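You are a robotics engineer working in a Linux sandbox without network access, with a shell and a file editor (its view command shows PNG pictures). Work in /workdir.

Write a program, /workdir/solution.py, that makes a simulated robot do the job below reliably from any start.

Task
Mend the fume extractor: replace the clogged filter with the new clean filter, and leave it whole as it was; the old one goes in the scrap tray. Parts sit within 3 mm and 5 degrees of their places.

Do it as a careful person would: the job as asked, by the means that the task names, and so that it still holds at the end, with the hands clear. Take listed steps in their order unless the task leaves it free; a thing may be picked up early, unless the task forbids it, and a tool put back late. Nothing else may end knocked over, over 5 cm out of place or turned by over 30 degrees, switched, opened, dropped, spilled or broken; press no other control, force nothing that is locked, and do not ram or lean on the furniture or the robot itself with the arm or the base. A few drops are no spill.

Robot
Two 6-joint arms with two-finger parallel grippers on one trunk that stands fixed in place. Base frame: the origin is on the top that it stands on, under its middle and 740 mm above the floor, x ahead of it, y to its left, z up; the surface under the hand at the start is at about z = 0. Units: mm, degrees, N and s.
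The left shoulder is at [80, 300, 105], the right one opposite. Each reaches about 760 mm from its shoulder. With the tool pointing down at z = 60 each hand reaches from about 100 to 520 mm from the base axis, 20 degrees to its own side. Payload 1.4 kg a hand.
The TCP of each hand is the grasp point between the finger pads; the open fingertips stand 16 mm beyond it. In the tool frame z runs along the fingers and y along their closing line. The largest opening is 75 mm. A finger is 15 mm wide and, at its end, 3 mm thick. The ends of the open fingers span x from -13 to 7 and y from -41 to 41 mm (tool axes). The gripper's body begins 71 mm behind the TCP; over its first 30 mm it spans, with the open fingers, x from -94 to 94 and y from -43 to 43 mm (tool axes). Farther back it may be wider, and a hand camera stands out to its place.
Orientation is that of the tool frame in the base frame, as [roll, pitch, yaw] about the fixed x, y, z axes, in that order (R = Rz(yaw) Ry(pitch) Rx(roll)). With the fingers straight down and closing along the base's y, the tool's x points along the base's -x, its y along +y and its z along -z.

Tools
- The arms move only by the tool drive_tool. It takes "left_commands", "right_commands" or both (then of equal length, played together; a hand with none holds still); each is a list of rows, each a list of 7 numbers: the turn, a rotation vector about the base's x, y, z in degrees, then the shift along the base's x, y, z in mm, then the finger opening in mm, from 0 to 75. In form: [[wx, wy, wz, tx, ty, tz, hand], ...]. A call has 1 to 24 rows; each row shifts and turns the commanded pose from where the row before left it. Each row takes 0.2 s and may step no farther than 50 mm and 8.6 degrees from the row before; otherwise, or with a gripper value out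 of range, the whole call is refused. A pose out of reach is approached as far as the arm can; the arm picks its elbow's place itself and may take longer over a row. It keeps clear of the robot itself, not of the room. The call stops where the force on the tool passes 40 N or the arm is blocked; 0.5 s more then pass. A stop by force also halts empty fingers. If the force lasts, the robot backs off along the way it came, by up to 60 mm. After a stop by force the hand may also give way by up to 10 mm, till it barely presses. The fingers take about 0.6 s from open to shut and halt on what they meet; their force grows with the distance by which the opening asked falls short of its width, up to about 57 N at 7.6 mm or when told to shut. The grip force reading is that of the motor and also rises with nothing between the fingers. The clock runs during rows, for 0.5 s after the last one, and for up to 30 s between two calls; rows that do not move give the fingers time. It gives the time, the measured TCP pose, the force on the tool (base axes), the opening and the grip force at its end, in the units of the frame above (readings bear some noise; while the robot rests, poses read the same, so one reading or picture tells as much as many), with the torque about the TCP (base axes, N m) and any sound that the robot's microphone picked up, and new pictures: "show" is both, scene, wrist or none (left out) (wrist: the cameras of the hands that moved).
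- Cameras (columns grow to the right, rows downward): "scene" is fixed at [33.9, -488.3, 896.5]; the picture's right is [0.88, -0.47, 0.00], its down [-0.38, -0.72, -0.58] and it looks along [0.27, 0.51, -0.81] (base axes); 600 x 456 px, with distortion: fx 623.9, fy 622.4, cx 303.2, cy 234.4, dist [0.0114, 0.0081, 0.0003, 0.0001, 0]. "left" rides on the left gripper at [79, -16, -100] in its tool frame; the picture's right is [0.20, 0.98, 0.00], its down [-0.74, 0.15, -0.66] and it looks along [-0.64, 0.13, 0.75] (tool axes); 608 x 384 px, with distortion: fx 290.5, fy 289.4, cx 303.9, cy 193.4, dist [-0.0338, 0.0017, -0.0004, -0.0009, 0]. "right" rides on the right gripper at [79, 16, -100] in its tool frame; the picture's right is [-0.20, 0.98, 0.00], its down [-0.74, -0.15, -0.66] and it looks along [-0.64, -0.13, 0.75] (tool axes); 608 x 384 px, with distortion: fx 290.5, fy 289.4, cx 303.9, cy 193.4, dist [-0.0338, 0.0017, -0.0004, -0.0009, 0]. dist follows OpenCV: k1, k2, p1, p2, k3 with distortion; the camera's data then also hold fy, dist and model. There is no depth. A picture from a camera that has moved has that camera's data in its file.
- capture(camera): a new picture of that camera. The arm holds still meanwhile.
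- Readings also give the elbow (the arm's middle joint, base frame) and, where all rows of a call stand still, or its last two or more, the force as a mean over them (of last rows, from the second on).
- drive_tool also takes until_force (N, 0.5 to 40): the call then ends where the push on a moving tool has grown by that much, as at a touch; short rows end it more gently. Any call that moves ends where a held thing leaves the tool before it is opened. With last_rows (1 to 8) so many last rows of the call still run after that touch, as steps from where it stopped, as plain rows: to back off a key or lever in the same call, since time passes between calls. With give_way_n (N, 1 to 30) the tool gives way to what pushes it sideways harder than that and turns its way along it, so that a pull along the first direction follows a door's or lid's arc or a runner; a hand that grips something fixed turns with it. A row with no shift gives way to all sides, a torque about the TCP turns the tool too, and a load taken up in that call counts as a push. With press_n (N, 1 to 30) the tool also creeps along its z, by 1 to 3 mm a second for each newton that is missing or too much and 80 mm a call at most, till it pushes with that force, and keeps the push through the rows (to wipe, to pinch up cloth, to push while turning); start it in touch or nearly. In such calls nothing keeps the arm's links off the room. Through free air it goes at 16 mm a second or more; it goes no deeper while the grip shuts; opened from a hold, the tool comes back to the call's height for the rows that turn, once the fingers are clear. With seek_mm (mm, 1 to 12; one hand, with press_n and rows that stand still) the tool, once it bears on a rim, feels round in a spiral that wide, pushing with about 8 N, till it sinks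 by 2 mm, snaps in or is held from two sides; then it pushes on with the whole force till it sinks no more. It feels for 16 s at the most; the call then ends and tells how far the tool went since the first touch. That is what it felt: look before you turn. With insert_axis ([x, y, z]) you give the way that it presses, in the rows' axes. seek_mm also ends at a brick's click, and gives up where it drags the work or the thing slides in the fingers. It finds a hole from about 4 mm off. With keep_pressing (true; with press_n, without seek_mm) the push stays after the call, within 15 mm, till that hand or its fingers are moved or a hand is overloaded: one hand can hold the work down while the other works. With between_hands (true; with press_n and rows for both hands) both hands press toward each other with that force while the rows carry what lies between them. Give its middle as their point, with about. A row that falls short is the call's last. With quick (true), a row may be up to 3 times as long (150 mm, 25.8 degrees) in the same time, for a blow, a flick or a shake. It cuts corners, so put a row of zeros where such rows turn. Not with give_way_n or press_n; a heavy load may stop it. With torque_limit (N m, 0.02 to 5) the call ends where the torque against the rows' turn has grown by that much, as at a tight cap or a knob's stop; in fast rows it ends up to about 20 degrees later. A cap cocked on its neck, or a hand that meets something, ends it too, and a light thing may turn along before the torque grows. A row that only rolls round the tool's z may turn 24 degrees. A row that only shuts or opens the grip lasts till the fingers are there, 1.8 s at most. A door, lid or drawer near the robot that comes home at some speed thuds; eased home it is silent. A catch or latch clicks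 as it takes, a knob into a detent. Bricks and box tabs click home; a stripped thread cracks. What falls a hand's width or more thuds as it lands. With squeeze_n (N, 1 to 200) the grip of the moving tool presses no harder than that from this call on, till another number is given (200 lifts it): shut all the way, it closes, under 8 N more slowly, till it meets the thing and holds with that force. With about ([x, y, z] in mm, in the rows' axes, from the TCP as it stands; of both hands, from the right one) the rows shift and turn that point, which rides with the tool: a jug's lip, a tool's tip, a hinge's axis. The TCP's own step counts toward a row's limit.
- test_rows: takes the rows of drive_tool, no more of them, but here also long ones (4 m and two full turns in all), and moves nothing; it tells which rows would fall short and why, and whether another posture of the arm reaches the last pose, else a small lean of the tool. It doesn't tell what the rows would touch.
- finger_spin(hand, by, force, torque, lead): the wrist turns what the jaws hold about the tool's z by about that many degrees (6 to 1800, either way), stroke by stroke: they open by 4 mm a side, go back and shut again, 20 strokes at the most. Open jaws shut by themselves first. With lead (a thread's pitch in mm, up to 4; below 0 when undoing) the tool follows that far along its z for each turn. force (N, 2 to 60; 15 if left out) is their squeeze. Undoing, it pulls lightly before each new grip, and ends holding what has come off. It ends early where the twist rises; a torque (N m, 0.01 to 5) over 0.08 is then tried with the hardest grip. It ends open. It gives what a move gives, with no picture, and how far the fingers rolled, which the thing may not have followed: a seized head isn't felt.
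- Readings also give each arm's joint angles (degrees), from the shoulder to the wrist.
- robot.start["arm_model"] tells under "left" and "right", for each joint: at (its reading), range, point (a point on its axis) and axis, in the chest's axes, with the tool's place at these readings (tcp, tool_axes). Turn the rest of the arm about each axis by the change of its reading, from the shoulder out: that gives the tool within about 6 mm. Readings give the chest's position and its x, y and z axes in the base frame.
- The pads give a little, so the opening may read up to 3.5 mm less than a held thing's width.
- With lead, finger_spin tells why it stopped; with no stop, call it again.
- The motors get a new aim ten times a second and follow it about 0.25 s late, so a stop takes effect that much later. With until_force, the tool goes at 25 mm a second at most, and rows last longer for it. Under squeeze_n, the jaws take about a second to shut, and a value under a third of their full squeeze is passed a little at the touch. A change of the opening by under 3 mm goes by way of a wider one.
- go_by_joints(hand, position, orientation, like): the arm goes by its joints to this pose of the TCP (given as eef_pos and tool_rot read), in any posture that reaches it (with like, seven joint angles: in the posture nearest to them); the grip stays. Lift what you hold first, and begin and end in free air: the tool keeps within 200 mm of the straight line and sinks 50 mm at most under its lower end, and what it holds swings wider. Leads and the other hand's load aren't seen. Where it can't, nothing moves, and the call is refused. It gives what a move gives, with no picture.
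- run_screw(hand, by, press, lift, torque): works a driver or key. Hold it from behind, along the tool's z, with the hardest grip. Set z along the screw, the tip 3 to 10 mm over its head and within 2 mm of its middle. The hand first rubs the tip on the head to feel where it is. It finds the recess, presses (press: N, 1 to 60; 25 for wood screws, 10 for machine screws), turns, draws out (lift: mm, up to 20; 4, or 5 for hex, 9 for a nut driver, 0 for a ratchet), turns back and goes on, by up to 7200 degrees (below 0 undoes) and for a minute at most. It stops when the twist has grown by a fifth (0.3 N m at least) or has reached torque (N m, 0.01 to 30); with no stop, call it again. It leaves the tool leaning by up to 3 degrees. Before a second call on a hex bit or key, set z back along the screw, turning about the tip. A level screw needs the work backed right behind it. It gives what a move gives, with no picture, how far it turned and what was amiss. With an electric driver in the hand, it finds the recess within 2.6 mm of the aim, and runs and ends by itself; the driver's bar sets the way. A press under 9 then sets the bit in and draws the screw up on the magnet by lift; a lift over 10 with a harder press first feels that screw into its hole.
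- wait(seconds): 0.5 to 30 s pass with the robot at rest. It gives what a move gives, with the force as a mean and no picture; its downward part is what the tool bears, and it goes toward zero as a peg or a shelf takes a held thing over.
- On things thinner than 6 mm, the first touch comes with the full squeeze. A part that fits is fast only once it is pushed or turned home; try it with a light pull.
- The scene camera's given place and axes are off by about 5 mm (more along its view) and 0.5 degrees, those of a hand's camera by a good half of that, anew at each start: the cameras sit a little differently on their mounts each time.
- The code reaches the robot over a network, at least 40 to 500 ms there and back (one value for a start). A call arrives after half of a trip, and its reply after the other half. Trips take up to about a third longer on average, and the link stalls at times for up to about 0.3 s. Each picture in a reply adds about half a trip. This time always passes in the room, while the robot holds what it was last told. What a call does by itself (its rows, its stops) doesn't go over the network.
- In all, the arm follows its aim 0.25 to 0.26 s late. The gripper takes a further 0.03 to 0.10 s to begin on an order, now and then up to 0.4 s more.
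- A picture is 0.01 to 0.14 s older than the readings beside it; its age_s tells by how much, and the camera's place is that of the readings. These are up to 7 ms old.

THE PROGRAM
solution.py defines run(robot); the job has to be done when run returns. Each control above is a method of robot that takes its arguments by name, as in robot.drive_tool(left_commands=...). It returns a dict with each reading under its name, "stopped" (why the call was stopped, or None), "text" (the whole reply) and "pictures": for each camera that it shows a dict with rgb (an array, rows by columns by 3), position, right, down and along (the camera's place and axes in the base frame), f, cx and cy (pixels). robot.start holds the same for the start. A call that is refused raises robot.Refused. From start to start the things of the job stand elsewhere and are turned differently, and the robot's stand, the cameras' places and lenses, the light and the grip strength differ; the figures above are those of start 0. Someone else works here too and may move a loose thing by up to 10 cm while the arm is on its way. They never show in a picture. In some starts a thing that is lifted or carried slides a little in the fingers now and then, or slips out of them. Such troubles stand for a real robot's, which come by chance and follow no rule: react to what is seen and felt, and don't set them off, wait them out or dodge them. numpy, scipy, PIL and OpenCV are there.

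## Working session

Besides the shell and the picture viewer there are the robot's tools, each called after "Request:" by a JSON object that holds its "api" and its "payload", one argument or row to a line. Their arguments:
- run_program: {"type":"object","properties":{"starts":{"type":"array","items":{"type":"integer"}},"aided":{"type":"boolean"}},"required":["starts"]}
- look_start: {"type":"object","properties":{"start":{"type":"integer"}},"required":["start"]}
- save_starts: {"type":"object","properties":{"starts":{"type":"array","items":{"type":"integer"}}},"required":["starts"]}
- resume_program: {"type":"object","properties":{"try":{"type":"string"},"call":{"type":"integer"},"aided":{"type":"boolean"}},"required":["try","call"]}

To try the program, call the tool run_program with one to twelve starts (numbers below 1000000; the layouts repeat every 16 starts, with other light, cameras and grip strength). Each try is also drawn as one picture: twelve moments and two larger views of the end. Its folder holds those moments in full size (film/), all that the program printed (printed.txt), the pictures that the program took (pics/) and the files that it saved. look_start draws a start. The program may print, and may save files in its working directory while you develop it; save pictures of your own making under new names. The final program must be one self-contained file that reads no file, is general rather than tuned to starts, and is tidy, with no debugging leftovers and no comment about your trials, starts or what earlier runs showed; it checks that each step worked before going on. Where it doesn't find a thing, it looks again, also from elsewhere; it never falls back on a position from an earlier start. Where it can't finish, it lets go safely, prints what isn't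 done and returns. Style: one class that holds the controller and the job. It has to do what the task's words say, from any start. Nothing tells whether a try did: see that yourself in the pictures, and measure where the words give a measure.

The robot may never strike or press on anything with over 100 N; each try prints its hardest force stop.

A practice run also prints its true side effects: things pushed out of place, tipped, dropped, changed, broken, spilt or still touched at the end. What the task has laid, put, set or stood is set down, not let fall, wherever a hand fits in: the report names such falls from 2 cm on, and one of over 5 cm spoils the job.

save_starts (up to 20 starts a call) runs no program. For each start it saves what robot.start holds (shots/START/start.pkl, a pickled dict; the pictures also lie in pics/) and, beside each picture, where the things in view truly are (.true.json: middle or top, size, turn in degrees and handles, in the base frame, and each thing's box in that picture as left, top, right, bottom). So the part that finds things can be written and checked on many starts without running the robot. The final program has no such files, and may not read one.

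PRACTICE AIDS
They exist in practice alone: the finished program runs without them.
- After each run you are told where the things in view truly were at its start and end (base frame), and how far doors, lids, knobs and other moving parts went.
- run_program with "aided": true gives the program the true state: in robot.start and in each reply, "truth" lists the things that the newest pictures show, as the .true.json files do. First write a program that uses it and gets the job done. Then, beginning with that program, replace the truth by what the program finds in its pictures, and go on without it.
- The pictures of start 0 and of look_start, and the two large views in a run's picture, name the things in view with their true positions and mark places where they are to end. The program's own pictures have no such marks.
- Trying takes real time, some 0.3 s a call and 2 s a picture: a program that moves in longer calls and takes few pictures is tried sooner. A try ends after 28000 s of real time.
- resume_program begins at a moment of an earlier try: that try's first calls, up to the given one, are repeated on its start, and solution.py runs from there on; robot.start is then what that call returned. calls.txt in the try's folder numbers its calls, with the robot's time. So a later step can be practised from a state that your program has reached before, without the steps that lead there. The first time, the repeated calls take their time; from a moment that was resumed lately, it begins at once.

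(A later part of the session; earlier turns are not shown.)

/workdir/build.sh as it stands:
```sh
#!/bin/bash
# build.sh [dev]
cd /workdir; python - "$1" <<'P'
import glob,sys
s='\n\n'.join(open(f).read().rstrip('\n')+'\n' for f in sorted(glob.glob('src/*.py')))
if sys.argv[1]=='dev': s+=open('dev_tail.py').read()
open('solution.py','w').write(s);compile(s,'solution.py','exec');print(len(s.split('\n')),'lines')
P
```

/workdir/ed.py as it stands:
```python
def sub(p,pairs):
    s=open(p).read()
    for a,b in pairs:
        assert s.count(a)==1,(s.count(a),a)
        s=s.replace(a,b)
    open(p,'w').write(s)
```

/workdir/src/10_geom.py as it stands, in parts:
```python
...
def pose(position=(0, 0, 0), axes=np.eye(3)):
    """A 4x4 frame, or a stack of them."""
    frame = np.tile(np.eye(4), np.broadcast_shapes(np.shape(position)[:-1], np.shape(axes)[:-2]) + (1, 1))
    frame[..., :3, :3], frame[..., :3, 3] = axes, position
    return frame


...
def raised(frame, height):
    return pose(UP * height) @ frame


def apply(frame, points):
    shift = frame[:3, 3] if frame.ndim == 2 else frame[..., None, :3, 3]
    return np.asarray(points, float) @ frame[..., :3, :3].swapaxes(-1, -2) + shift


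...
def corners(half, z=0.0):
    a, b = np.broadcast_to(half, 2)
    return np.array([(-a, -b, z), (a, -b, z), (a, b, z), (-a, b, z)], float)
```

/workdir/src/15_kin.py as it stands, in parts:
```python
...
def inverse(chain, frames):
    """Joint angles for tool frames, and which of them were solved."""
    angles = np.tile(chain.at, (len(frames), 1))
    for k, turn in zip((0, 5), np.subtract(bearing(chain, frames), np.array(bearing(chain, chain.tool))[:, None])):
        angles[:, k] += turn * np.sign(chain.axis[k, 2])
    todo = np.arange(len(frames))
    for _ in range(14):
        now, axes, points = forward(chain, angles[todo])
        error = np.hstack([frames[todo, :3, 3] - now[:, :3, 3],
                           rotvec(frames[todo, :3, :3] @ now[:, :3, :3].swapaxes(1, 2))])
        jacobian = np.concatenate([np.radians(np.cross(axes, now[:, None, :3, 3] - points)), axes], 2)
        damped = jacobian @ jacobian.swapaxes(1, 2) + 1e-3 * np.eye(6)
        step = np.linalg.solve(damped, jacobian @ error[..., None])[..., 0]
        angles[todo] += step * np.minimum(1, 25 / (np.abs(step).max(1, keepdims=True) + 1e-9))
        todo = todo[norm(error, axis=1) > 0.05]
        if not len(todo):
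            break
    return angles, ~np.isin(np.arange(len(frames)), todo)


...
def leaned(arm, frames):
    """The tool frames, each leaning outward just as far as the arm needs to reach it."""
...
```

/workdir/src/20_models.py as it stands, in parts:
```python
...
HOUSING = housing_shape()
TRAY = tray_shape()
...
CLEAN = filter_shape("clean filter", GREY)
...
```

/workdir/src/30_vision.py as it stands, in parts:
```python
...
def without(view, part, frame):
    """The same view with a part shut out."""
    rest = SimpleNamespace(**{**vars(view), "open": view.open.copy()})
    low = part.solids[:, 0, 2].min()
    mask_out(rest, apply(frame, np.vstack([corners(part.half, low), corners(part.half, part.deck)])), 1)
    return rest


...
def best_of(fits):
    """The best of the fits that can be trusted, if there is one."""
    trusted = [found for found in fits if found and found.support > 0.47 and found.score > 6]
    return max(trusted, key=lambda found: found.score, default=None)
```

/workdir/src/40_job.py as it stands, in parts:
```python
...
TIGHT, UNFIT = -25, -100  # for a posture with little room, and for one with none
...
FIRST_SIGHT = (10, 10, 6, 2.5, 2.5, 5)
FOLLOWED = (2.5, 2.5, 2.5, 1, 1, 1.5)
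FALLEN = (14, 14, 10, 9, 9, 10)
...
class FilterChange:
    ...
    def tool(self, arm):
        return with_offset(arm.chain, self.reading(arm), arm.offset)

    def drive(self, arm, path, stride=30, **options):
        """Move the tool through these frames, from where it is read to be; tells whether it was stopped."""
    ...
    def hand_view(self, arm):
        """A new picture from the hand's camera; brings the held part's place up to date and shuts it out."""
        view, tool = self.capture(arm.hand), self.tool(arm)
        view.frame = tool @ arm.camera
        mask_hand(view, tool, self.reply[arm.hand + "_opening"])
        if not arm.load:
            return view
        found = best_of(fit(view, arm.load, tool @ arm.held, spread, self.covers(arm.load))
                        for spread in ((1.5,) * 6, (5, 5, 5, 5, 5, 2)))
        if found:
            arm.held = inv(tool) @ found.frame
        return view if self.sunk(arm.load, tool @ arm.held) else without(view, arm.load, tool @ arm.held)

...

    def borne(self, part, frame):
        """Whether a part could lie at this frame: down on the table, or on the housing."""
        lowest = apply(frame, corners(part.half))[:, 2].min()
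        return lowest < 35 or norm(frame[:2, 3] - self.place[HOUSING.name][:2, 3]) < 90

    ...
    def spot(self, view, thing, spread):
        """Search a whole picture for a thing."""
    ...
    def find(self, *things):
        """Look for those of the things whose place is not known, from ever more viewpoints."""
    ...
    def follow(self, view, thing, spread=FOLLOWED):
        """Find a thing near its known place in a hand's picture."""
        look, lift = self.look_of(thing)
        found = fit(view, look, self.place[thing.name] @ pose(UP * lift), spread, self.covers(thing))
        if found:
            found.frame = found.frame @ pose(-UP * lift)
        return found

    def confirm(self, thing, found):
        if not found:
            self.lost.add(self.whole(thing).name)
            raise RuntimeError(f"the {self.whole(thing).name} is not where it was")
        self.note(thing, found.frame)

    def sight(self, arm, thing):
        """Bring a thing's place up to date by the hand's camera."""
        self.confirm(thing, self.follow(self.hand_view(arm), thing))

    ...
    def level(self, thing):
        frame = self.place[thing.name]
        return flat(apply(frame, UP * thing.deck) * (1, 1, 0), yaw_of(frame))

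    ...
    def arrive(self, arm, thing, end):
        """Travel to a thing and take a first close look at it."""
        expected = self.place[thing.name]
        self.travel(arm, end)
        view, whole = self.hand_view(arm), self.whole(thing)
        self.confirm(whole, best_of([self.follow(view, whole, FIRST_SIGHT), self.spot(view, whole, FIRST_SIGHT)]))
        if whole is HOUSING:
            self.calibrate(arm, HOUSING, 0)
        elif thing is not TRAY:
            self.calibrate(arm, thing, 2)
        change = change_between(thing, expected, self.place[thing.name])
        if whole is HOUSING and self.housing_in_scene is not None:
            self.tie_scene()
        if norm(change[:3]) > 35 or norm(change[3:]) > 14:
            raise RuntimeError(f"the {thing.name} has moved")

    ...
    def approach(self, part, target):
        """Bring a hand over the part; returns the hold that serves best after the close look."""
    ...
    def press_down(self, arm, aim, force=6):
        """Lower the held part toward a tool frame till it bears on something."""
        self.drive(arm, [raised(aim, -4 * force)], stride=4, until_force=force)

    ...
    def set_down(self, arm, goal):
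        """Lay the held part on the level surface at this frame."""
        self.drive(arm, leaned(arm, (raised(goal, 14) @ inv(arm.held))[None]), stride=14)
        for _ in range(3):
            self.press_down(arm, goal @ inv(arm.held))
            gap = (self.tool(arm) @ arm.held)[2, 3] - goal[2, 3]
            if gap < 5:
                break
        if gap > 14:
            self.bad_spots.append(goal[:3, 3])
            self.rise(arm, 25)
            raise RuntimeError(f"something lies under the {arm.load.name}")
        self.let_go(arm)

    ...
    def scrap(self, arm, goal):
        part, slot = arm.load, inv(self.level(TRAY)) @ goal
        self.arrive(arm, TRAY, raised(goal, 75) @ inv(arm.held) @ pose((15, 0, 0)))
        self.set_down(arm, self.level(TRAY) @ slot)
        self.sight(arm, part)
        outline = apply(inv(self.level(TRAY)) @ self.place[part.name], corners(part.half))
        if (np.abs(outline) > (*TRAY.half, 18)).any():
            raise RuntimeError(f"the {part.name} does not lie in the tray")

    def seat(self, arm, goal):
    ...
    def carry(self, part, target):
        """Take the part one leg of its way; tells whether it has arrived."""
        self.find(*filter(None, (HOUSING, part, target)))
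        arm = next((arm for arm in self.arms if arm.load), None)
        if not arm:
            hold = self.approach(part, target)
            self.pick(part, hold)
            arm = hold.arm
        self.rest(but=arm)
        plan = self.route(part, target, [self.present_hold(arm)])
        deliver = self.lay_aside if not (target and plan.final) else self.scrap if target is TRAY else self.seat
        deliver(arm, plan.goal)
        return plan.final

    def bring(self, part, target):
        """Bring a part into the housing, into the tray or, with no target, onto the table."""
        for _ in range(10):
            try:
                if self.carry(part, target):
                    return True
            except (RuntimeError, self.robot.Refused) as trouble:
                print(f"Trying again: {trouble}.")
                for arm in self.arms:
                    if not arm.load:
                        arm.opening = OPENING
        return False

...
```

```bash
cd /workdir; python - <<'E'
from ed import sub
sub('src/40_job.py',[
("FOLLOWED = (2.5,","SHIFTED = (22, 22, 6, 2.5, 2.5, 5)\nFOLLOWED = (2.5,"),
("for spread in ((1.5,) * 6, (5, 5, 5, 5, 5, 2)))","for spread in ((1.5,) * 6, (5, 5, 8, 5, 5, 2)))"),
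("""        self.confirm(whole, best_of([self.follow(view, whole, FIRST_SIGHT), self.spot(view, whole, FIRST_SIGHT)]))
""","""        near = [self.follow(view, whole, spread) for spread in (FIRST_SIGHT, SHIFTED)]
        self.confirm(whole, best_of([*near, self.spot(view, whole, FIRST_SIGHT)]))
"""),
("""            self.press_down(arm, goal @ inv(arm.held))
            gap = (self.tool(arm) @ arm.held)[2, 3] - goal[2, 3]
            if gap < 5:
                break
        if gap > 14:
""","""            self.press_down(arm, goal @ inv(arm.held))
            if gap() > 5:
                self.hand_view(arm)  # it may have slid down in the fingers
            if gap() < 5:
                break
        if gap() > 14:
"""),
('''        """Lay the held part on the level surface at this frame."""
''','''        """Lay the held part on the level surface at this frame."""
        def gap():
            return (self.tool(arm) @ arm.held)[2, 3] - goal[2, 3]

'''),
('''        self.arrive(arm, TRAY, raised(goal, 75) @ inv(arm.held) @ pose((15, 0, 0)))
        self.set_down(arm, self.level(TRAY) @ slot)
        self.sight(arm, part)
        outline = apply(inv(self.level(TRAY)) @ self.place[part.name], corners(part.half))
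        if (np.abs(outline) > (*TRAY.half, 18)).any():
            raise RuntimeError(f"the {part.name} does not lie in the tray")
''','''        beside = pose((45, 28 * arm.side, 0))  # from here all four walls show past the part
        self.arrive(arm, TRAY, raised(goal, 60) @ inv(arm.held) @ beside)
        self.set_down(arm, self.level(TRAY) @ slot)
        view = self.hand_view(arm)
        self.confirm(part, self.follow(view, part))
        if not self.follow(without(view, part, self.place[part.name]), TRAY, FIRST_SIGHT):
            self.lost.add(TRAY.name)
            self.find(TRAY)
        if not (self.lies_flat(part) and self.over_tray(part)):
            raise RuntimeError(f"the {part.name} does not lie in the tray")
'''),
('''        self.drive(arm, leaned(arm, (raised(goal, 14) @ inv(arm.held))[None]), stride=14)
''','''        self.drive(arm, leaned(arm, np.array([raised(goal, h) @ inv(arm.held) for h in (45, 14)])), stride=14)
'''),
('''    def borne(self, part, frame):''','''    def lies_flat(self, part):
        return apply(self.place[part.name], corners(part.half))[:, 2].max() < 16

    def over_tray(self, part):
        return (np.abs((inv(self.level(TRAY)) @ self.place[part.name])[:2, 3]) < TRAY.half).all()

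    def borne(self, part, frame):'''),
('''        if not arm:
            hold = self.approach(part, target)
''','''        if not arm:
            if not target and self.lies_flat(part) and not self.over_tray(part):
                return True
            hold = self.approach(part, target)
'''),
("        for _ in range(10):\n            try:","        for _ in range(14):\n            try:"),
])
E
grep -c "slipped" runs/*/printed.txt | grep -v ":0"; grep -c "held changed" runs/0{09,10,11,13}*/dev.txt | grep -v ":0"; grep -h "held changed" runs/0{10,11,13}*/dev.txt
```

```text
runs/008_start1/printed.txt:1
runs/008_start4/printed.txt:1
runs/009_start1/printed.txt:1
runs/009_start14/printed.txt:1
runs/013_start107/printed.txt:4
runs/009_start1/dev.txt:5
runs/009_start12/dev.txt:1
runs/009_start14/dev.txt:1
runs/010_start19/dev.txt:4
runs/010_start21/dev.txt:1
runs/010_start23/dev.txt:2
runs/010_start31/dev.txt:2
runs/011_start102/dev.txt:1
runs/011_start103/dev.txt:2
runs/011_start104/dev.txt:1
runs/011_start107/dev.txt:1
runs/011_start111/dev.txt:3
runs/013_start100/dev.txt:5
runs/013_start107/dev.txt:1
runs/013_start111/dev.txt:4
   held changed   0.1  -0.1  -2.5  -0.1  -0.7   0.1
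   held changed  -0.3  -0.0   2.9  -0.1   0.2   0.2
   held changed  -0.6   0.2  -4.2   0.2   1.6   0.0
   held changed   0.6   0.2   0.1   0.5  -1.5  -0.1
   held changed   0.2  -0.3  -0.0   1.3  -0.1   0.2
   held changed  -0.8  -0.1   0.1  -0.2   1.7   0.0
   held changed   0.3   0.0  -3.4   0.3  -2.0   0.1
   held changed  -1.3  -0.3   0.5  -0.3   1.0  -0.1
   held changed  -0.1   0.1  -0.4   0.0   1.3  -0.2
   held changed   1.8   0.2  -0.8  -0.5   0.5   0.0
   held changed  -1.1  -0.1   0.2  -0.3   1.3   0.3
   held changed   1.6  -0.1  -0.2  -0.9   0.5  -0.1
   held changed  -0.0   0.3  -7.7   0.4   0.3   0.5
   held changed   0.7  -0.1  -7.6   0.2  -1.2   0.3
   held changed  -0.9   0.1  -4.2  -0.5   1.1  -0.1
   held changed  -0.3  -0.1  -1.7  -0.2   0.3  -0.1
   held changed  -0.1   0.5   0.2   1.3   0.3  -0.1
   held changed   0.2   0.0  -2.9   0.1   0.2  -0.1
   held changed  -0.3   0.3 -10.2   0.6   1.0   0.1
   held changed  -5.4   0.1   0.2   0.3  -0.0   0.1
   held changed   5.5   0.3  -0.2   0.3  -0.3  -0.2
   held changed  -0.8   0.3   0.1   0.8   2.1  -0.0
   held changed  -0.0   0.4  -3.2   0.2  -0.5  -0.0
   held changed  -1.2   0.3  -5.9   0.4   2.4   0.1
   held changed  -0.2  -0.0  -2.1  -0.1   0.1  -0.1
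   held changed  -0.9  -0.0   0.2  -0.0   1.9  -0.1
   held changed  -0.3  -0.0  -1.9  -0.1  -0.3   0.2
```

```bash
cd /workdir; python - <<'E'
from ed import sub
sub('src/40_job.py',[
('''    def over_tray(self, part):
        return (np.abs((inv(self.level(TRAY)) @ self.place[part.name])[:2, 3]) < TRAY.half).all()
''','''    def over(self, part, thing, margin=0):
        """Whether a part's middle lies over a thing, or within the margin round it."""
        offset = (inv(self.level(thing)) @ self.place[part.name])[:2, 3]
        return (np.abs(offset) - margin < thing.half).all()
'''),
("self.lies_flat(part) and self.over_tray(part)):","self.lies_flat(part) and self.over(part, TRAY)):"),
('''            if not target and self.lies_flat(part) and not self.over_tray(part):
                return True
''','''            in_the_way = any(self.over(part, thing, part.half) for thing in (HOUSING, TRAY, CLEAN))
            if not target and self.lies_flat(part) and not in_the_way:
                return True
'''),
])
E
./build.sh dev; cat mock.py | head -30; python mock.py 0 2>&1 | tail -3
```

```text
1280 lines
# smoke test: perfect kinematics, start pictures only
import sys,pickle,copy
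exec(open('solution.py').read())
class R:
    class Refused(Exception):pass
    def __init__(s,i): s.start=pickle.load(open(f'shots/{i}/start.pkl','rb'));s.s=dict(s.start)
    def capture(s,camera): return dict(stopped=None,text='',pictures={camera:s.start['pictures'][camera]})
    def drive_tool(s,**k):
        for h in('left','right'):
            for r in k.get(h+'_commands',[]):
                assert norm(r[:3])<8.6 and norm(r[3:6])<50
                s.s[h+'_eef_pos']=np.add(s.s[h+'_eef_pos'],r[3:6]);s.s[h+'_tool_rot']=(Rotation.from_rotvec(r[:3],degrees=True)*Rotation.from_euler('xyz',s.s[h+'_tool_rot'],degrees=True)).as_euler('xyz',degrees=True)
        return {**s.s,'pictures':{}}
t=time.time();_run(_Proxy(R(int(sys.argv[1]))));print(time.time()-t)
Trying again: the extractor is not where it was.
Trying again: the extractor is not where it was.
Not done: take the grille off; put the clogged filter in the scrap tray; fit the clean filter; put the grille back
```

Request:
{"api": "run_program", "payload": {
  "starts": [200,201,202,203,204,205,206,207,208,209,210,211]
}}

```text
start 200: the program ran to its end; ended at 156 s after 106 calls; force stops 0; side effects: none; picture: runs/014_start200/film.png
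truly, at the start (base frame, mm): fume extractor middle [259.0, 29.0, 46.0], turned -59.0 degrees; clean filter middle [258.0, 252.0, 22.0], turned 3.0 degrees; intake grille middle [259.0, 29.0, 100.0], turned -59.0 degrees; clogged filter middle [259.0, 29.0, 67.0], turned -59.0 degrees; blue parts board middle [294.0, 276.0, 5.0], turned -89.0 degrees; scrap tray middle [280.0, -223.0, 14.0], turned -116.0 degrees; orange t-shirt middle [464.0, -509.0, 39.0], its own corners (two of the hem, then the upper outer ends) [[440.0, -449.0, 5.0], [487.0, -500.0, 5.0], [454.0, -617.0, 5.0], [425.0, -534.0, 5.0]], the middle of its top edge [443.0, -525.0, 81.0], 17% lying open; washing basket middle [372.0, -528.0, 43.0], turned -90.0 degrees; extractor leaflet middle [576.0, 71.0, 133.0], turned -94.0 degrees; green plug middle [143.0, 645.0, 6.0], turned 90.0 degrees
truly, at the end (base frame, mm): fume extractor middle [259.0, 29.0, 46.0], turned -59.0 degrees; clean filter middle [259.0, 30.0, 67.0], turned -60.0 degrees; intake grille middle [259.0, 29.0, 101.0], turned -60.0 degrees; clogged filter middle [280.0, -225.0, 21.0], turned -26.0 degrees; scrap top [280.0, -223.0, 4.0], turned -116.0 degrees; blue parts board middle [294.0, 276.0, 5.0], turned -89.0 degrees; scrap tray middle [280.0, -223.0, 14.0], turned -116.0 degrees; green t-shirt middle [257.0, -538.0, 39.0], its own corners (two of the hem, then the upper outer ends) [[338.0, -543.0, 6.0], [262.0, -561.0, 5.0], [241.0, -440.0, 5.0], [318.0, -611.0, 7.0]], the middle of its top edge [165.0, -485.0, 6.0], 17% lying open; washing basket middle [372.0, -528.0, 43.0], turned -90.0 degrees; orange t-shirt middle [464.0, -509.0, 39.0], its own corners (two of the hem, then the upper outer ends) [[440.0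, -449.0, 5.0], [487.0, -500.0, 5.0], [454.0, -617.0, 5.0], [425.0, -534.0, 5.0]], the middle of its top edge [443.0, -525.0, 81.0], 17% lying open; blue plug middle [269.0, 640.0, 6.0], turned 90.0 degrees; red plug middle [227.0, 652.0, 6.0], turned 90.0 degrees; orange plug middle [185.0, 680.0, 6.0], turned 90.0 degrees; extractor leaflet middle [576.0, 71.0, 133.0], turned -94.0 degrees
The filter is changed.

start 201: the program ran to its end; ended at 177 s after 103 calls; force stops 0; side effects: none; picture: runs/014_start201/film.png
truly, at the start (base frame, mm): fume extractor middle [249.0, 143.0, 46.0], turned -77.0 degrees; clean filter middle [403.0, 181.0, 17.0], turned 84.0 degrees; intake grille middle [249.0, 143.0, 100.0], turned -77.0 degrees; clogged filter middle [249.0, 143.0, 67.0], turned -77.0 degrees; scrap top [292.0, -137.0, 4.0], turned -75.0 degrees; orange t-shirt middle [464.0, -409.0, 39.0], its own corners (two of the hem, then the upper outer ends) [[440.0, -349.0, 5.0], [487.0, -400.0, 5.0], [454.0, -517.0, 5.0], [425.0, -434.0, 5.0]], the middle of its top edge [443.0, -425.0, 81.0], 17% lying open; washing basket middle [372.0, -428.0, 43.0], turned -90.0 degrees; green t-shirt middle [257.0, -438.0, 39.0], its own corners (two of the hem, then the upper outer ends) [[338.0, -443.0, 6.0], [262.0, -461.0, 5.0], [241.0, -340.0, 5.0], [318.0, -511.0, 7.0]], the middle of its top edge [165.0, -385.0, 6.0], 17% lying open; blue parts board middle [289.0, 455.0, 5.0], turned -106.0 degrees; scrap tray middle [292.0, -137.0, 14.0], turned -75.0 degrees; extractor leaflet middle [585.0, 135.0, 133.0], turned -89.0 degrees
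truly, at the end (base frame, mm): fume extractor middle [249.0, 143.0, 46.0], turned -77.0 degrees; clean filter middle [248.0, 143.0, 67.0], turned -77.0 degrees; intake grille middle [249.0, 143.0, 100.0], turned -76.0 degrees; clogged filter middle [288.0, -128.0, 21.0], turned -165.0 degrees; scrap top [292.0, -137.0, 4.0], turned -75.0 degrees; green t-shirt middle [257.0, -438.0, 39.0], its own corners (two of the hem, then the upper outer ends) [[338.0, -443.0, 6.0], [262.0, -461.0, 5.0], [241.0, -340.0, 5.0], [318.0, -511.0, 7.0]], the middle of its top edge [165.0, -385.0, 6.0], 17% lying open; blue parts board middle [289.0, 455.0, 5.0], turned -106.0 degrees; washing basket middle [372.0, -428.0, 43.0], turned -90.0 degrees; scrap tray middle [292.0, -137.0, 14.0], turned -75.0 degrees; orange t-shirt middle [464.0, -409.0, 39.0], its own corners (two of the hem, then the upper outer ends) [[440.0, -349.0, 5.0], [487.0, -400.0, 5.0], [454.0, -517.0, 5.0], [425.0, -434.0, 5.0]], the middle of its top edge [443.0, -425.0, 81.0], 17% lying open; extractor leaflet middle [585.0, 135.0, 133.0], turned -89.0 degrees; blue plug middle [269.0, 740.0, 6.0], turned 90.0 degrees; red plug middle [227.0, 752.0, 6.0], turned 90.0 degrees
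The filter is changed.

start 202: the program ran to its end; ended at 191 s after 103 calls; force stops 0; side effects: none; picture: runs/014_start202/film.png
truly, at the start (base frame, mm): fume extractor middle [282.0, -125.0, 46.0], turned -70.0 degrees; clean filter middle [269.0, 157.0, 22.0], turned 11.0 degrees; intake grille middle [282.0, -125.0, 100.0], turned -70.0 degrees; clogged filter middle [282.0, -125.0, 67.0], turned -70.0 degrees; scrap top [305.0, -361.0, 4.0], turned -96.0 degrees; scrap tray middle [305.0, -361.0, 14.0], turned -96.0 degrees; blue parts board middle [343.0, 165.0, 5.0], turned -79.0 degrees; blue plug middle [319.0, 490.0, 6.0], turned 90.0 degrees; extractor leaflet middle [638.0, -98.0, 133.0], turned -90.0 degrees; orange t-shirt middle [514.0, -659.0, 39.0], its own corners (two of the hem, then the upper outer ends) [[490.0, -599.0, 5.0], [537.0, -650.0, 5.0], [504.0, -767.0, 5.0], [475.0, -684.0, 5.0]], the middle of its top edge [493.0, -675.0, 81.0], 17% lying open; washing basket middle [422.0, -678.0, 43.0], turned -90.0 degrees; green t-shirt middle [307.0, -688.0, 39.0], its own corners (two of the hem, then the upper outer ends) [[388.0, -693.0, 6.0], [312.0, -711.0, 5.0], [291.0, -590.0, 5.0], [368.0, -761.0, 7.0]], the middle of its top edge [215.0, -635.0, 6.0], 17% lying open
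truly, at the end (base frame, mm): fume extractor middle [282.0, -124.0, 46.0], turned -70.0 degrees; clean filter middle [281.0, -124.0, 67.0], turned 110.0 degrees; intake grille middle [282.0, -124.0, 100.0], turned -70.0 degrees; clogged filter middle [304.0, -367.0, 21.0], turned -96.0 degrees; scrap top [305.0, -361.0, 4.0], turned -96.0 degrees; scrap tray middle [305.0, -361.0, 14.0], turned -96.0 degrees; green plug middle [193.0, 495.0, 6.0], turned 90.0 degrees; red plug middle [277.0, 502.0, 6.0], turned 90.0 degrees; blue plug middle [319.0, 490.0, 6.0], turned 90.0 degrees; orange plug middle [235.0, 530.0, 6.0], turned 90.0 degrees; blue parts board middle [343.0, 165.0, 5.0], turned -79.0 degrees; white plug middle [151.0, 519.0, 6.0], turned 90.0 degrees; green t-shirt middle [307.0, -688.0, 39.0], its own corners (two of the hem, then the upper outer ends) [[388.0, -693.0, 6.0], [312.0, -711.0, 5.0], [291.0, -590.0, 5.0], [368.0, -761.0, 7.0]], the middle of its top edge [215.0, -635.0, 6.0], 17% lying open; washing basket middle [422.0, -678.0, 43.0], turned -90.0 degrees; orange t-shirt middle [514.0, -659.0, 39.0], its own corners (two of the hem, then the upper outer ends) [[490.0, -599.0, 5.0], [537.0, -650.0, 5.0], [504.0, -767.0, 5.0], [475.0, -684.0, 5.0]], the middle of its top edge [493.0, -675.0, 81.0], 17% lying open
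The filter is changed.

start 203: the program ran to its end; ended at 214 s after 107 calls; force stops 0; side effects: none; picture: runs/014_start203/film.png
truly, at the start (base frame, mm): fume extractor middle [184.0, -84.0, 46.0], turned -25.0 degrees; clean filter middle [221.0, 213.0, 22.0], turned -95.0 degrees; intake grille middle [184.0, -84.0, 100.0], turned -25.0 degrees; clogged filter middle [184.0, -84.0, 67.0], turned -25.0 degrees; scrap top [446.0, -276.0, 4.0], turned -77.0 degrees; scrap tray middle [446.0, -276.0, 14.0], turned -77.0 degrees; blue parts board middle [292.0, 206.0, 5.0], turned -95.0 degrees; extractor leaflet middle [587.0, 84.0, 133.0], turned -88.0 degrees; red plug middle [227.0, 552.0, 6.0], turned 90.0 degrees; orange t-shirt middle [464.0, -609.0, 39.0], its own corners (two of the hem, then the upper outer ends) [[440.0, -549.0, 5.0], [487.0, -600.0, 5.0], [454.0, -717.0, 5.0], [425.0, -634.0, 5.0]], the middle of its top edge [443.0, -625.0, 81.0], 17% lying open; washing basket middle [372.0, -628.0, 43.0], turned -90.0 degrees; orange plug middle [185.0, 580.0, 6.0], turned 90.0 degrees; green plug middle [143.0, 545.0, 6.0], turned 90.0 degrees; green t-shirt middle [257.0, -638.0, 39.0], its own corners (two of the hem, then the upper outer ends) [[338.0, -643.0, 6.0], [262.0, -661.0, 5.0], [241.0, -540.0, 5.0], [318.0, -711.0, 7.0]], the middle of its top edge [165.0, -585.0, 6.0], 17% lying open; white plug middle [101.0, 569.0, 6.0], turned 90.0 degrees
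truly, at the end (base frame, mm): fume extractor middle [184.0, -84.0, 46.0], turned -25.0 degrees; clean filter middle [184.0, -83.0, 67.0], turned 155.0 degrees; intake grille middle [184.0, -84.0, 100.0], turned -25.0 degrees; clogged filter middle [440.0, -284.0, 21.0], turned -78.0 degrees; scrap top [446.0, -276.0, 4.0], turned -77.0 degrees; blue parts board middle [292.0, 206.0, 5.0], turned -95.0 degrees; scrap tray middle [446.0, -276.0, 14.0], turned -77.0 degrees; green t-shirt middle [257.0, -638.0, 39.0], its own corners (two of the hem, then the upper outer ends) [[338.0, -643.0, 6.0], [262.0, -661.0, 5.0], [241.0, -540.0, 5.0], [318.0, -711.0, 7.0]], the middle of its top edge [165.0, -585.0, 6.0], 17% lying open; washing basket middle [372.0, -628.0, 43.0], turned -90.0 degrees; orange t-shirt middle [464.0, -609.0, 39.0], its own corners (two of the hem, then the upper outer ends) [[440.0, -549.0, 5.0], [487.0, -600.0, 5.0], [454.0, -717.0, 5.0], [425.0, -634.0, 5.0]], the middle of its top edge [443.0, -625.0, 81.0], 17% lying open; extractor leaflet middle [587.0, 84.0, 133.0], turned -88.0 degrees
Trying again: the clean filter has moved.
The filter is changed.

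start 204: the program ran to its end; ended at 179 s after 124 calls; force stops 0; side effects: none; picture: runs/014_start204/film.png
truly, at the start (base frame, mm): fume extractor middle [372.0, -125.0, 46.0], turned -103.0 degrees; clean filter middle [342.0, 217.0, 22.0], turned 88.0 degrees; intake grille middle [372.0, -125.0, 100.0], turned -103.0 degrees; clogged filter middle [372.0, -125.0, 67.0], turned -103.0 degrees; scrap top [364.0, -363.0, 4.0], turned -75.0 degrees; scrap tray middle [364.0, -363.0, 14.0], turned -75.0 degrees; blue parts board middle [348.0, 197.0, 5.0], turned -109.0 degrees; blue plug middle [319.0, 490.0, 6.0], turned 90.0 degrees; orange plug middle [235.0, 530.0, 6.0], turned 90.0 degrees; green plug middle [193.0, 495.0, 6.0], turned 90.0 degrees; extractor leaflet middle [645.0, -96.0, 133.0], turned -89.0 degrees; orange t-shirt middle [514.0, -659.0, 39.0], its own corners (two of the hem, then the upper outer ends) [[490.0, -599.0, 5.0], [537.0, -650.0, 5.0], [504.0, -767.0, 5.0], [475.0, -684.0, 5.0]], the middle of its top edge [493.0, -675.0, 81.0], 17% lying open; washing basket middle [422.0, -678.0, 43.0], turned -90.0 degrees; green t-shirt middle [307.0, -688.0, 39.0], its own corners (two of the hem, then the upper outer ends) [[388.0, -693.0, 6.0], [312.0, -711.0, 5.0], [291.0, -590.0, 5.0], [368.0, -761.0, 7.0]], the middle of its top edge [215.0, -635.0, 6.0], 17% lying open
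truly, at the end (base frame, mm): fume extractor middle [372.0, -125.0, 46.0], turned -103.0 degrees; clean filter middle [371.0, -126.0, 67.0], turned 77.0 degrees; intake grille middle [372.0, -125.0, 100.0], turned -103.0 degrees; clogged filter middle [361.0, -362.0, 21.0], turned 105.0 degrees; scrap top [364.0, -363.0, 4.0], turned -75.0 degrees; scrap tray middle [364.0, -363.0, 14.0], turned -75.0 degrees; orange plug middle [235.0, 530.0, 6.0], turned 90.0 degrees; blue parts board middle [348.0, 197.0, 5.0], turned -109.0 degrees; white plug middle [151.0, 519.0, 6.0], turned 90.0 degrees; green t-shirt middle [307.0, -688.0, 39.0], its own corners (two of the hem, then the upper outer ends) [[388.0, -693.0, 6.0], [312.0, -711.0, 5.0], [291.0, -590.0, 5.0], [368.0, -761.0, 7.0]], the middle of its top edge [215.0, -635.0, 6.0], 17% lying open; washing basket middle [422.0, -678.0, 43.0], turned -90.0 degrees; orange t-shirt middle [514.0, -659.0, 39.0], its own corners (two of the hem, then the upper outer ends) [[490.0, -599.0, 5.0], [537.0, -650.0, 5.0], [504.0, -767.0, 5.0], [475.0, -684.0, 5.0]], the middle of its top edge [493.0, -675.0, 81.0], 17% lying open
The filter is changed.

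start 205: the program ran to its end; ended at 160 s after 102 calls; force stops 0; side effects: none; picture: runs/014_start205/film.png
truly, at the start (base frame, mm): fume extractor middle [277.0, -96.0, 46.0], turned -79.0 degrees; clean filter middle [356.0, 177.0, 22.0], turned 95.0 degrees; intake grille middle [277.0, -96.0, 100.0], turned -79.0 degrees; clogged filter middle [277.0, -96.0, 67.0], turned -79.0 degrees; scrap top [375.0, -315.0, 4.0], turned -88.0 degrees; scrap tray middle [375.0, -315.0, 14.0], turned -88.0 degrees; blue parts board middle [341.0, 187.0, 5.0], turned -98.0 degrees; extractor leaflet middle [645.0, -72.0, 133.0], turned -89.0 degrees; orange t-shirt middle [514.0, -609.0, 39.0], its own corners (two of the hem, then the upper outer ends) [[490.0, -549.0, 5.0], [537.0, -600.0, 5.0], [504.0, -717.0, 5.0], [475.0, -634.0, 5.0]], the middle of its top edge [493.0, -625.0, 81.0], 17% lying open; washing basket middle [422.0, -628.0, 43.0], turned -90.0 degrees; green t-shirt middle [307.0, -638.0, 39.0], its own corners (two of the hem, then the upper outer ends) [[388.0, -643.0, 6.0], [312.0, -661.0, 5.0], [291.0, -540.0, 5.0], [368.0, -711.0, 7.0]], the middle of its top edge [215.0, -585.0, 6.0], 17% lying open
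truly, at the end (base frame, mm): fume extractor middle [277.0, -96.0, 46.0], turned -79.0 degrees; clean filter middle [277.0, -96.0, 67.0], turned 101.0 degrees; intake grille middle [277.0, -96.0, 100.0], turned -79.0 degrees; clogged filter middle [372.0, -321.0, 21.0], turned -88.0 degrees; scrap top [375.0, -315.0, 4.0], turned -88.0 degrees; scrap tray middle [375.0, -315.0, 14.0], turned -88.0 degrees; blue parts board middle [341.0, 187.0, 5.0], turned -98.0 degrees; green t-shirt middle [307.0, -638.0, 39.0], its own corners (two of the hem, then the upper outer ends) [[388.0, -643.0, 6.0], [312.0, -661.0, 5.0], [291.0, -540.0, 5.0], [368.0, -711.0, 7.0]], the middle of its top edge [215.0, -585.0, 6.0], 17% lying open; washing basket middle [422.0, -628.0, 43.0], turned -90.0 degrees; orange t-shirt middle [514.0, -609.0, 39.0], its own corners (two of the hem, then the upper outer ends) [[490.0, -549.0, 5.0], [537.0, -600.0, 5.0], [504.0, -717.0, 5.0], [475.0, -634.0, 5.0]], the middle of its top edge [493.0, -625.0, 81.0], 17% lying open
The filter is changed.

start 206: the program ran to its end; ended at 165 s after 112 calls; force stops 0; side effects: none; picture: runs/014_start206/film.png
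truly, at the start (base frame, mm): fume extractor middle [334.0, 54.0, 46.0], turned -27.0 degrees; clean filter middle [284.0, 333.0, 22.0], turned -73.0 degrees; intake grille middle [334.0, 54.0, 100.0], turned -27.0 degrees; clogged filter middle [334.0, 54.0, 67.0], turned -27.0 degrees; blue parts board middle [353.0, 354.0, 5.0], turned -73.0 degrees; scrap tray middle [348.0, -166.0, 14.0], turned -89.0 degrees; washing basket middle [422.0, -528.0, 43.0], turned -90.0 degrees; orange t-shirt middle [514.0, -509.0, 39.0], its own corners (two of the hem, then the upper outer ends) [[490.0, -449.0, 5.0], [537.0, -500.0, 5.0], [504.0, -617.0, 5.0], [475.0, -534.0, 5.0]], the middle of its top edge [493.0, -525.0, 81.0], 17% lying open; green t-shirt middle [307.0, -538.0, 39.0], its own corners (two of the hem, then the upper outer ends) [[388.0, -543.0, 6.0], [312.0, -561.0, 5.0], [291.0, -440.0, 5.0], [368.0, -611.0, 7.0]], the middle of its top edge [215.0, -485.0, 6.0], 17% lying open; extractor leaflet middle [624.0, -34.0, 133.0], turned -84.0 degrees; green plug middle [193.0, 645.0, 6.0], turned 90.0 degrees
truly, at the end (base frame, mm): fume extractor middle [334.0, 54.0, 46.0], turned -27.0 degrees; clean filter middle [334.0, 55.0, 67.0], turned 153.0 degrees; intake grille middle [334.0, 54.0, 100.0], turned -27.0 degrees; clogged filter middle [330.0, -160.0, 21.0], turned 1.0 degrees; scrap top [348.0, -166.0, 4.0], turned -89.0 degrees; blue parts board middle [353.0, 354.0, 5.0], turned -73.0 degrees; green t-shirt middle [307.0, -538.0, 39.0], its own corners (two of the hem, then the upper outer ends) [[388.0, -543.0, 6.0], [312.0, -561.0, 5.0], [291.0, -440.0, 5.0], [368.0, -611.0, 7.0]], the middle of its top edge [215.0, -485.0, 6.0],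 17% lying open; scrap tray middle [348.0, -166.0, 14.0], turned -89.0 degrees; washing basket middle [422.0, -528.0, 43.0], turned -90.0 degrees; orange t-shirt middle [514.0, -509.0, 39.0], its own corners (two of the hem, then the upper outer ends) [[490.0, -449.0, 5.0], [537.0, -500.0, 5.0], [504.0, -617.0, 5.0], [475.0, -534.0, 5.0]], the middle of its top edge [493.0, -525.0, 81.0], 17% lying open; blue plug middle [319.0, 640.0, 6.0], turned 90.0 degrees; green plug middle [193.0, 645.0, 6.0], turned 90.0 degrees; red plug middle [277.0, 652.0, 6.0], turned 90.0 degrees; orange plug middle [235.0, 680.0, 6.0], turned 90.0 degrees; white plug middle [151.0, 669.0, 6.0], turned 90.0 degrees
The filter is changed.

start 207: the program ran to its end; ended at 187 s after 115 calls; force stops 0; side effects: none; picture: runs/014_start207/film.png
truly, at the start (base frame, mm): fume extractor middle [361.0, -32.0, 46.0], turned -58.0 degrees; clean filter middle [312.0, 231.0, 22.0], turned -109.0 degrees; intake grille middle [361.0, -32.0, 100.0], turned -58.0 degrees; clogged filter middle [361.0, -32.0, 67.0], turned -58.0 degrees; scrap top [346.0, -280.0, 4.0], turned -94.0 degrees; scrap tray middle [346.0, -280.0, 14.0], turned -94.0 degrees; blue parts board middle [310.0, 236.0, 5.0], turned -88.0 degrees; extractor leaflet middle [584.0, -107.0, 133.0], turned -88.0 degrees; orange t-shirt middle [464.0, -609.0, 39.0], its own corners (two of the hem, then the upper outer ends) [[440.0, -549.0, 5.0], [487.0, -600.0, 5.0], [454.0, -717.0, 5.0], [425.0, -634.0, 5.0]], the middle of its top edge [443.0, -625.0, 81.0], 17% lying open; washing basket middle [372.0, -628.0, 43.0], turned -90.0 degrees
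truly, at the end (base frame, mm): fume extractor middle [361.0, -32.0, 46.0], turned -58.0 degrees; clean filter middle [361.0, -31.0, 67.0], turned 122.0 degrees; intake grille middle [361.0, -32.0, 100.0], turned -58.0 degrees; clogged filter middle [353.0, -275.0, 21.0], turned -95.0 degrees; scrap top [346.0, -280.0, 4.0], turned -94.0 degrees; scrap tray middle [346.0, -280.0, 14.0], turned -94.0 degrees; blue parts board middle [310.0, 236.0, 5.0], turned -88.0 degrees; blue plug middle [269.0, 540.0, 6.0], turned 90.0 degrees; green t-shirt middle [257.0, -638.0, 39.0], its own corners (two of the hem, then the upper outer ends) [[338.0, -643.0, 6.0], [262.0, -661.0, 5.0], [241.0, -540.0, 5.0], [318.0, -711.0, 7.0]], the middle of its top edge [165.0, -585.0, 6.0], 17% lying open; washing basket middle [372.0, -628.0, 43.0], turned -90.0 degrees; orange t-shirt middle [464.0, -609.0, 39.0], its own corners (two of the hem, then the upper outer ends) [[440.0, -549.0, 5.0], [487.0, -600.0, 5.0], [454.0, -717.0, 5.0], [425.0, -634.0, 5.0]], the middle of its top edge [443.0, -625.0, 81.0], 17% lying open; extractor leaflet middle [584.0, -107.0, 133.0], turned -88.0 degrees
The filter is changed.

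start 208: the program ran to its end; ended at 180 s after 121 calls; force stops 0; side effects: none; picture: runs/014_start208/film.png
truly, at the start (base frame, mm): fume extractor middle [255.0, -29.0, 46.0], turned -53.0 degrees; clean filter middle [452.0, 73.0, 17.0], turned -29.0 degrees; intake grille middle [255.0, -29.0, 100.0], turned -53.0 degrees; clogged filter middle [255.0, -29.0, 67.0], turned -53.0 degrees; scrap top [387.0, -239.0, 4.0], turned -96.0 degrees; blue parts board middle [359.0, 285.0, 5.0], turned -98.0 degrees; scrap tray middle [387.0, -239.0, 14.0], turned -96.0 degrees; orange t-shirt middle [514.0, -559.0, 39.0], its own corners (two of the hem, then the upper outer ends) [[490.0, -499.0, 5.0], [537.0, -550.0, 5.0], [504.0, -667.0, 5.0], [475.0, -584.0, 5.0]], the middle of its top edge [493.0, -575.0, 81.0], 17% lying open; washing basket middle [422.0, -578.0, 43.0], turned -90.0 degrees; green t-shirt middle [307.0, -588.0, 39.0], its own corners (two of the hem, then the upper outer ends) [[388.0, -593.0, 6.0], [312.0, -611.0, 5.0], [291.0, -490.0, 5.0], [368.0, -661.0, 7.0]], the middle of its top edge [215.0, -535.0, 6.0], 17% lying open; extractor leaflet middle [638.0, -12.0, 133.0], turned -89.0 degrees
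truly, at the end (base frame, mm): fume extractor middle [255.0, -29.0, 46.0], turned -53.0 degrees; clean filter middle [256.0, -28.0, 67.0], turned -53.0 degrees; intake grille middle [255.0, -29.0, 100.0], turned -53.0 degrees; clogged filter middle [388.0, -236.0, 21.0], turned -97.0 degrees; scrap top [387.0, -239.0, 4.0], turned -96.0 degrees; blue parts board middle [359.0, 285.0, 5.0], turned -98.0 degrees; scrap tray middle [387.0, -239.0, 14.0], turned -96.0 degrees; green t-shirt middle [307.0, -588.0, 39.0], its own corners (two of the hem, then the upper outer ends) [[388.0, -593.0, 6.0], [312.0, -611.0, 5.0], [291.0, -490.0, 5.0], [368.0, -661.0, 7.0]], the middle of its top edge [215.0, -535.0, 6.0], 17% lying open; washing basket middle [422.0, -578.0, 43.0], turned -90.0 degrees; orange t-shirt middle [514.0, -559.0, 39.0], its own corners (two of the hem, then the upper outer ends) [[490.0, -499.0, 5.0], [537.0, -550.0, 5.0], [504.0, -667.0, 5.0], [475.0, -584.0, 5.0]], the middle of its top edge [493.0, -575.0, 81.0], 17% lying open
Trying again: the clean filter is not where it was.
The filter is changed.

start 209: the program ran to its end; ended at 188 s after 126 calls; force stops 0; side effects: none; picture: runs/014_start209/film.png
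truly, at the start (base frame, mm): fume extractor middle [342.0, -13.0, 46.0], turned -131.0 degrees; clean filter middle [264.0, 223.0, 22.0], turned -44.0 degrees; intake grille middle [342.0, -13.0, 100.0], turned -131.0 degrees; clogged filter middle [342.0, -13.0, 67.0], turned -131.0 degrees; scrap top [265.0, -298.0, 4.0], turned -109.0 degrees; blue parts board middle [319.0, 216.0, 5.0], turned -89.0 degrees; scrap tray middle [265.0, -298.0, 14.0], turned -109.0 degrees; extractor leaflet middle [593.0, -43.0, 133.0], turned -91.0 degrees; orange t-shirt middle [464.0, -609.0, 39.0], its own corners (two of the hem, then the upper outer ends) [[440.0, -549.0, 5.0], [487.0, -600.0, 5.0], [454.0, -717.0, 5.0], [425.0, -634.0, 5.0]], the middle of its top edge [443.0, -625.0, 81.0], 17% lying open; washing basket middle [372.0, -628.0, 43.0], turned -90.0 degrees; green t-shirt middle [257.0, -638.0, 39.0], its own corners (two of the hem, then the upper outer ends) [[338.0, -643.0, 6.0], [262.0, -661.0, 5.0], [241.0, -540.0, 5.0], [318.0, -711.0, 7.0]], the middle of its top edge [165.0, -585.0, 6.0], 17% lying open
truly, at the end (base frame, mm): fume extractor middle [342.0, -13.0, 46.0], turned -131.0 degrees; clean filter middle [342.0, -14.0, 67.0], turned 49.0 degrees; intake grille middle [342.0, -13.0, 100.0], turned -131.0 degrees; clogged filter middle [264.0, -301.0, 21.0], turned -110.0 degrees; scrap top [265.0, -298.0, 4.0], turned -109.0 degrees; scrap tray middle [265.0, -298.0, 14.0], turned -109.0 degrees; blue parts board middle [319.0, 216.0, 5.0], turned -89.0 degrees; green t-shirt middle [257.0, -638.0, 39.0], its own corners (two of the hem, then the upper outer ends) [[338.0, -643.0, 6.0], [262.0, -661.0, 5.0], [241.0, -540.0, 5.0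], [318.0, -711.0, 7.0]], the middle of its top edge [165.0, -585.0, 6.0], 17% lying open; washing basket middle [372.0, -628.0, 43.0], turned -90.0 degrees; orange t-shirt middle [464.0, -609.0, 39.0], its own corners (two of the hem, then the upper outer ends) [[440.0, -549.0, 5.0], [487.0, -600.0, 5.0], [454.0, -717.0, 5.0], [425.0, -634.0, 5.0]], the middle of its top edge [443.0, -625.0, 81.0], 17% lying open; extractor leaflet middle [593.0, -43.0, 133.0], turned -91.0 degrees
The filter is changed.

start 210: the program ran to its end; ended at 196 s after 108 calls; force stops 0; side effects: none; picture: runs/014_start210/film.png
truly, at the start (base frame, mm): fume extractor middle [200.0, -11.0, 46.0], turned -129.0 degrees; clean filter middle [267.0, 283.0, 22.0], turned -99.0 degrees; intake grille middle [200.0, -11.0, 100.0], turned -129.0 degrees; clogged filter middle [200.0, -11.0, 67.0], turned -129.0 degrees; scrap top [346.0, -258.0, 4.0], turned -89.0 degrees; scrap tray middle [346.0, -258.0, 14.0], turned -89.0 degrees; blue parts board middle [310.0, 308.0, 5.0], turned -81.0 degrees; extractor leaflet middle [578.0, 85.0, 133.0], turned -90.0 degrees; orange t-shirt middle [464.0, -559.0, 39.0], its own corners (two of the hem, then the upper outer ends) [[440.0, -499.0, 5.0], [487.0, -550.0, 5.0], [454.0, -667.0, 5.0], [425.0, -584.0, 5.0]], the middle of its top edge [443.0, -575.0, 81.0], 17% lying open; washing basket middle [372.0, -578.0, 43.0], turned -90.0 degrees; green t-shirt middle [257.0, -588.0, 39.0], its own corners (two of the hem, then the upper outer ends) [[338.0, -593.0, 6.0], [262.0, -611.0, 5.0], [241.0, -490.0, 5.0], [318.0, -661.0, 7.0]], the middle of its top edge [165.0, -535.0, 6.0], 17% lying open
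truly, at the end (base frame, mm): fume extractor middle [200.0, -11.0, 46.0], turned -129.0 degrees; clean filter middle [200.0, -10.0, 67.0], turned -129.0 degrees; intake grille middle [200.0, -11.0, 100.0], turned -129.0 degrees; clogged filter middle [340.0, -261.0, 21.0], turned -90.0 degrees; scrap top [346.0, -258.0, 4.0], turned -89.0 degrees; blue parts board middle [310.0, 308.0, 5.0], turned -81.0 degrees; scrap tray middle [346.0, -258.0, 14.0], turned -89.0 degrees; green t-shirt middle [257.0, -588.0, 39.0], its own corners (two of the hem, then the upper outer ends) [[338.0, -593.0, 6.0], [262.0, -611.0, 5.0], [241.0, -490.0, 5.0], [318.0, -661.0, 7.0]], the middle of its top edge [165.0, -535.0, 6.0], 17% lying open; washing basket middle [372.0, -578.0, 43.0], turned -90.0 degrees; orange t-shirt middle [464.0, -559.0, 39.0], its own corners (two of the hem, then the upper outer ends) [[440.0, -499.0, 5.0], [487.0, -550.0, 5.0], [454.0, -667.0, 5.0], [425.0, -584.0, 5.0]], the middle of its top edge [443.0, -575.0, 81.0], 17% lying open; extractor leaflet middle [578.0, 85.0, 133.0], turned -90.0 degrees
Trying again: the grille has moved.
The filter is changed.

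start 211: the program ran to its end; ended at 194 s after 107 calls; force stops 0; side effects: none; picture: runs/014_start211/film.png
truly, at the start (base frame, mm): fume extractor middle [271.0, -9.0, 46.0], turned -84.0 degrees; clean filter middle [230.0, 347.0, 22.0], turned -88.0 degrees; intake grille middle [271.0, -9.0, 100.0], turned -84.0 degrees; clogged filter middle [271.0, -9.0, 67.0], turned -84.0 degrees; scrap top [303.0, -239.0, 4.0], turned -70.0 degrees; blue parts board middle [302.0, 350.0, 5.0], turned -88.0 degrees; scrap tray middle [303.0, -239.0, 14.0], turned -70.0 degrees; orange t-shirt middle [464.0, -509.0, 39.0], its own corners (two of the hem, then the upper outer ends) [[440.0, -449.0, 5.0], [487.0, -500.0, 5.0], [454.0, -617.0, 5.0], [425.0, -534.0, 5.0]], the middle of its top edge [443.0, -525.0, 81.0], 17% lying open; washing basket middle [372.0, -528.0, 43.0], turned -90.0 degrees; green t-shirt middle [257.0, -538.0, 39.0], its own corners (two of the hem, then the upper outer ends) [[338.0, -543.0, 6.0], [262.0, -561.0, 5.0], [241.0, -440.0, 5.0], [318.0, -611.0, 7.0]], the middle of its top edge [165.0, -485.0, 6.0], 17% lying open; extractor leaflet middle [586.0, 15.0, 133.0], turned -89.0 degrees; blue plug middle [269.0, 640.0, 6.0], turned 90.0 degrees
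truly, at the end (base frame, mm): fume extractor middle [271.0, -9.0, 46.0], turned -83.0 degrees; clean filter middle [271.0, -9.0, 67.0], turned 97.0 degrees; intake grille middle [271.0, -9.0, 100.0], turned -83.0 degrees; clogged filter middle [302.0, -245.0, 21.0], turned -70.0 degrees; scrap top [303.0, -239.0, 4.0], turned -70.0 degrees; blue parts board middle [302.0, 350.0, 5.0], turned -88.0 degrees; scrap tray middle [303.0, -239.0, 14.0], turned -70.0 degrees; green t-shirt middle [257.0, -538.0, 39.0], its own corners (two of the hem, then the upper outer ends) [[338.0, -543.0, 6.0], [262.0, -561.0, 5.0], [241.0, -440.0, 5.0], [318.0, -611.0, 7.0]], the middle of its top edge [165.0, -485.0, 6.0], 17% lying open; washing basket middle [372.0, -528.0, 43.0], turned -90.0 degrees; orange t-shirt middle [464.0, -509.0, 39.0], its own corners (two of the hem, then the upper outer ends) [[440.0, -449.0, 5.0], [487.0, -500.0, 5.0], [454.0, -617.0, 5.0], [425.0, -534.0, 5.0]], the middle of its top edge [443.0, -525.0, 81.0], 17% lying open; blue plug middle [269.0, 640.0, 6.0], turned 90.0 degrees
Trying again: the clean filter has moved.
The filter is changed.
```

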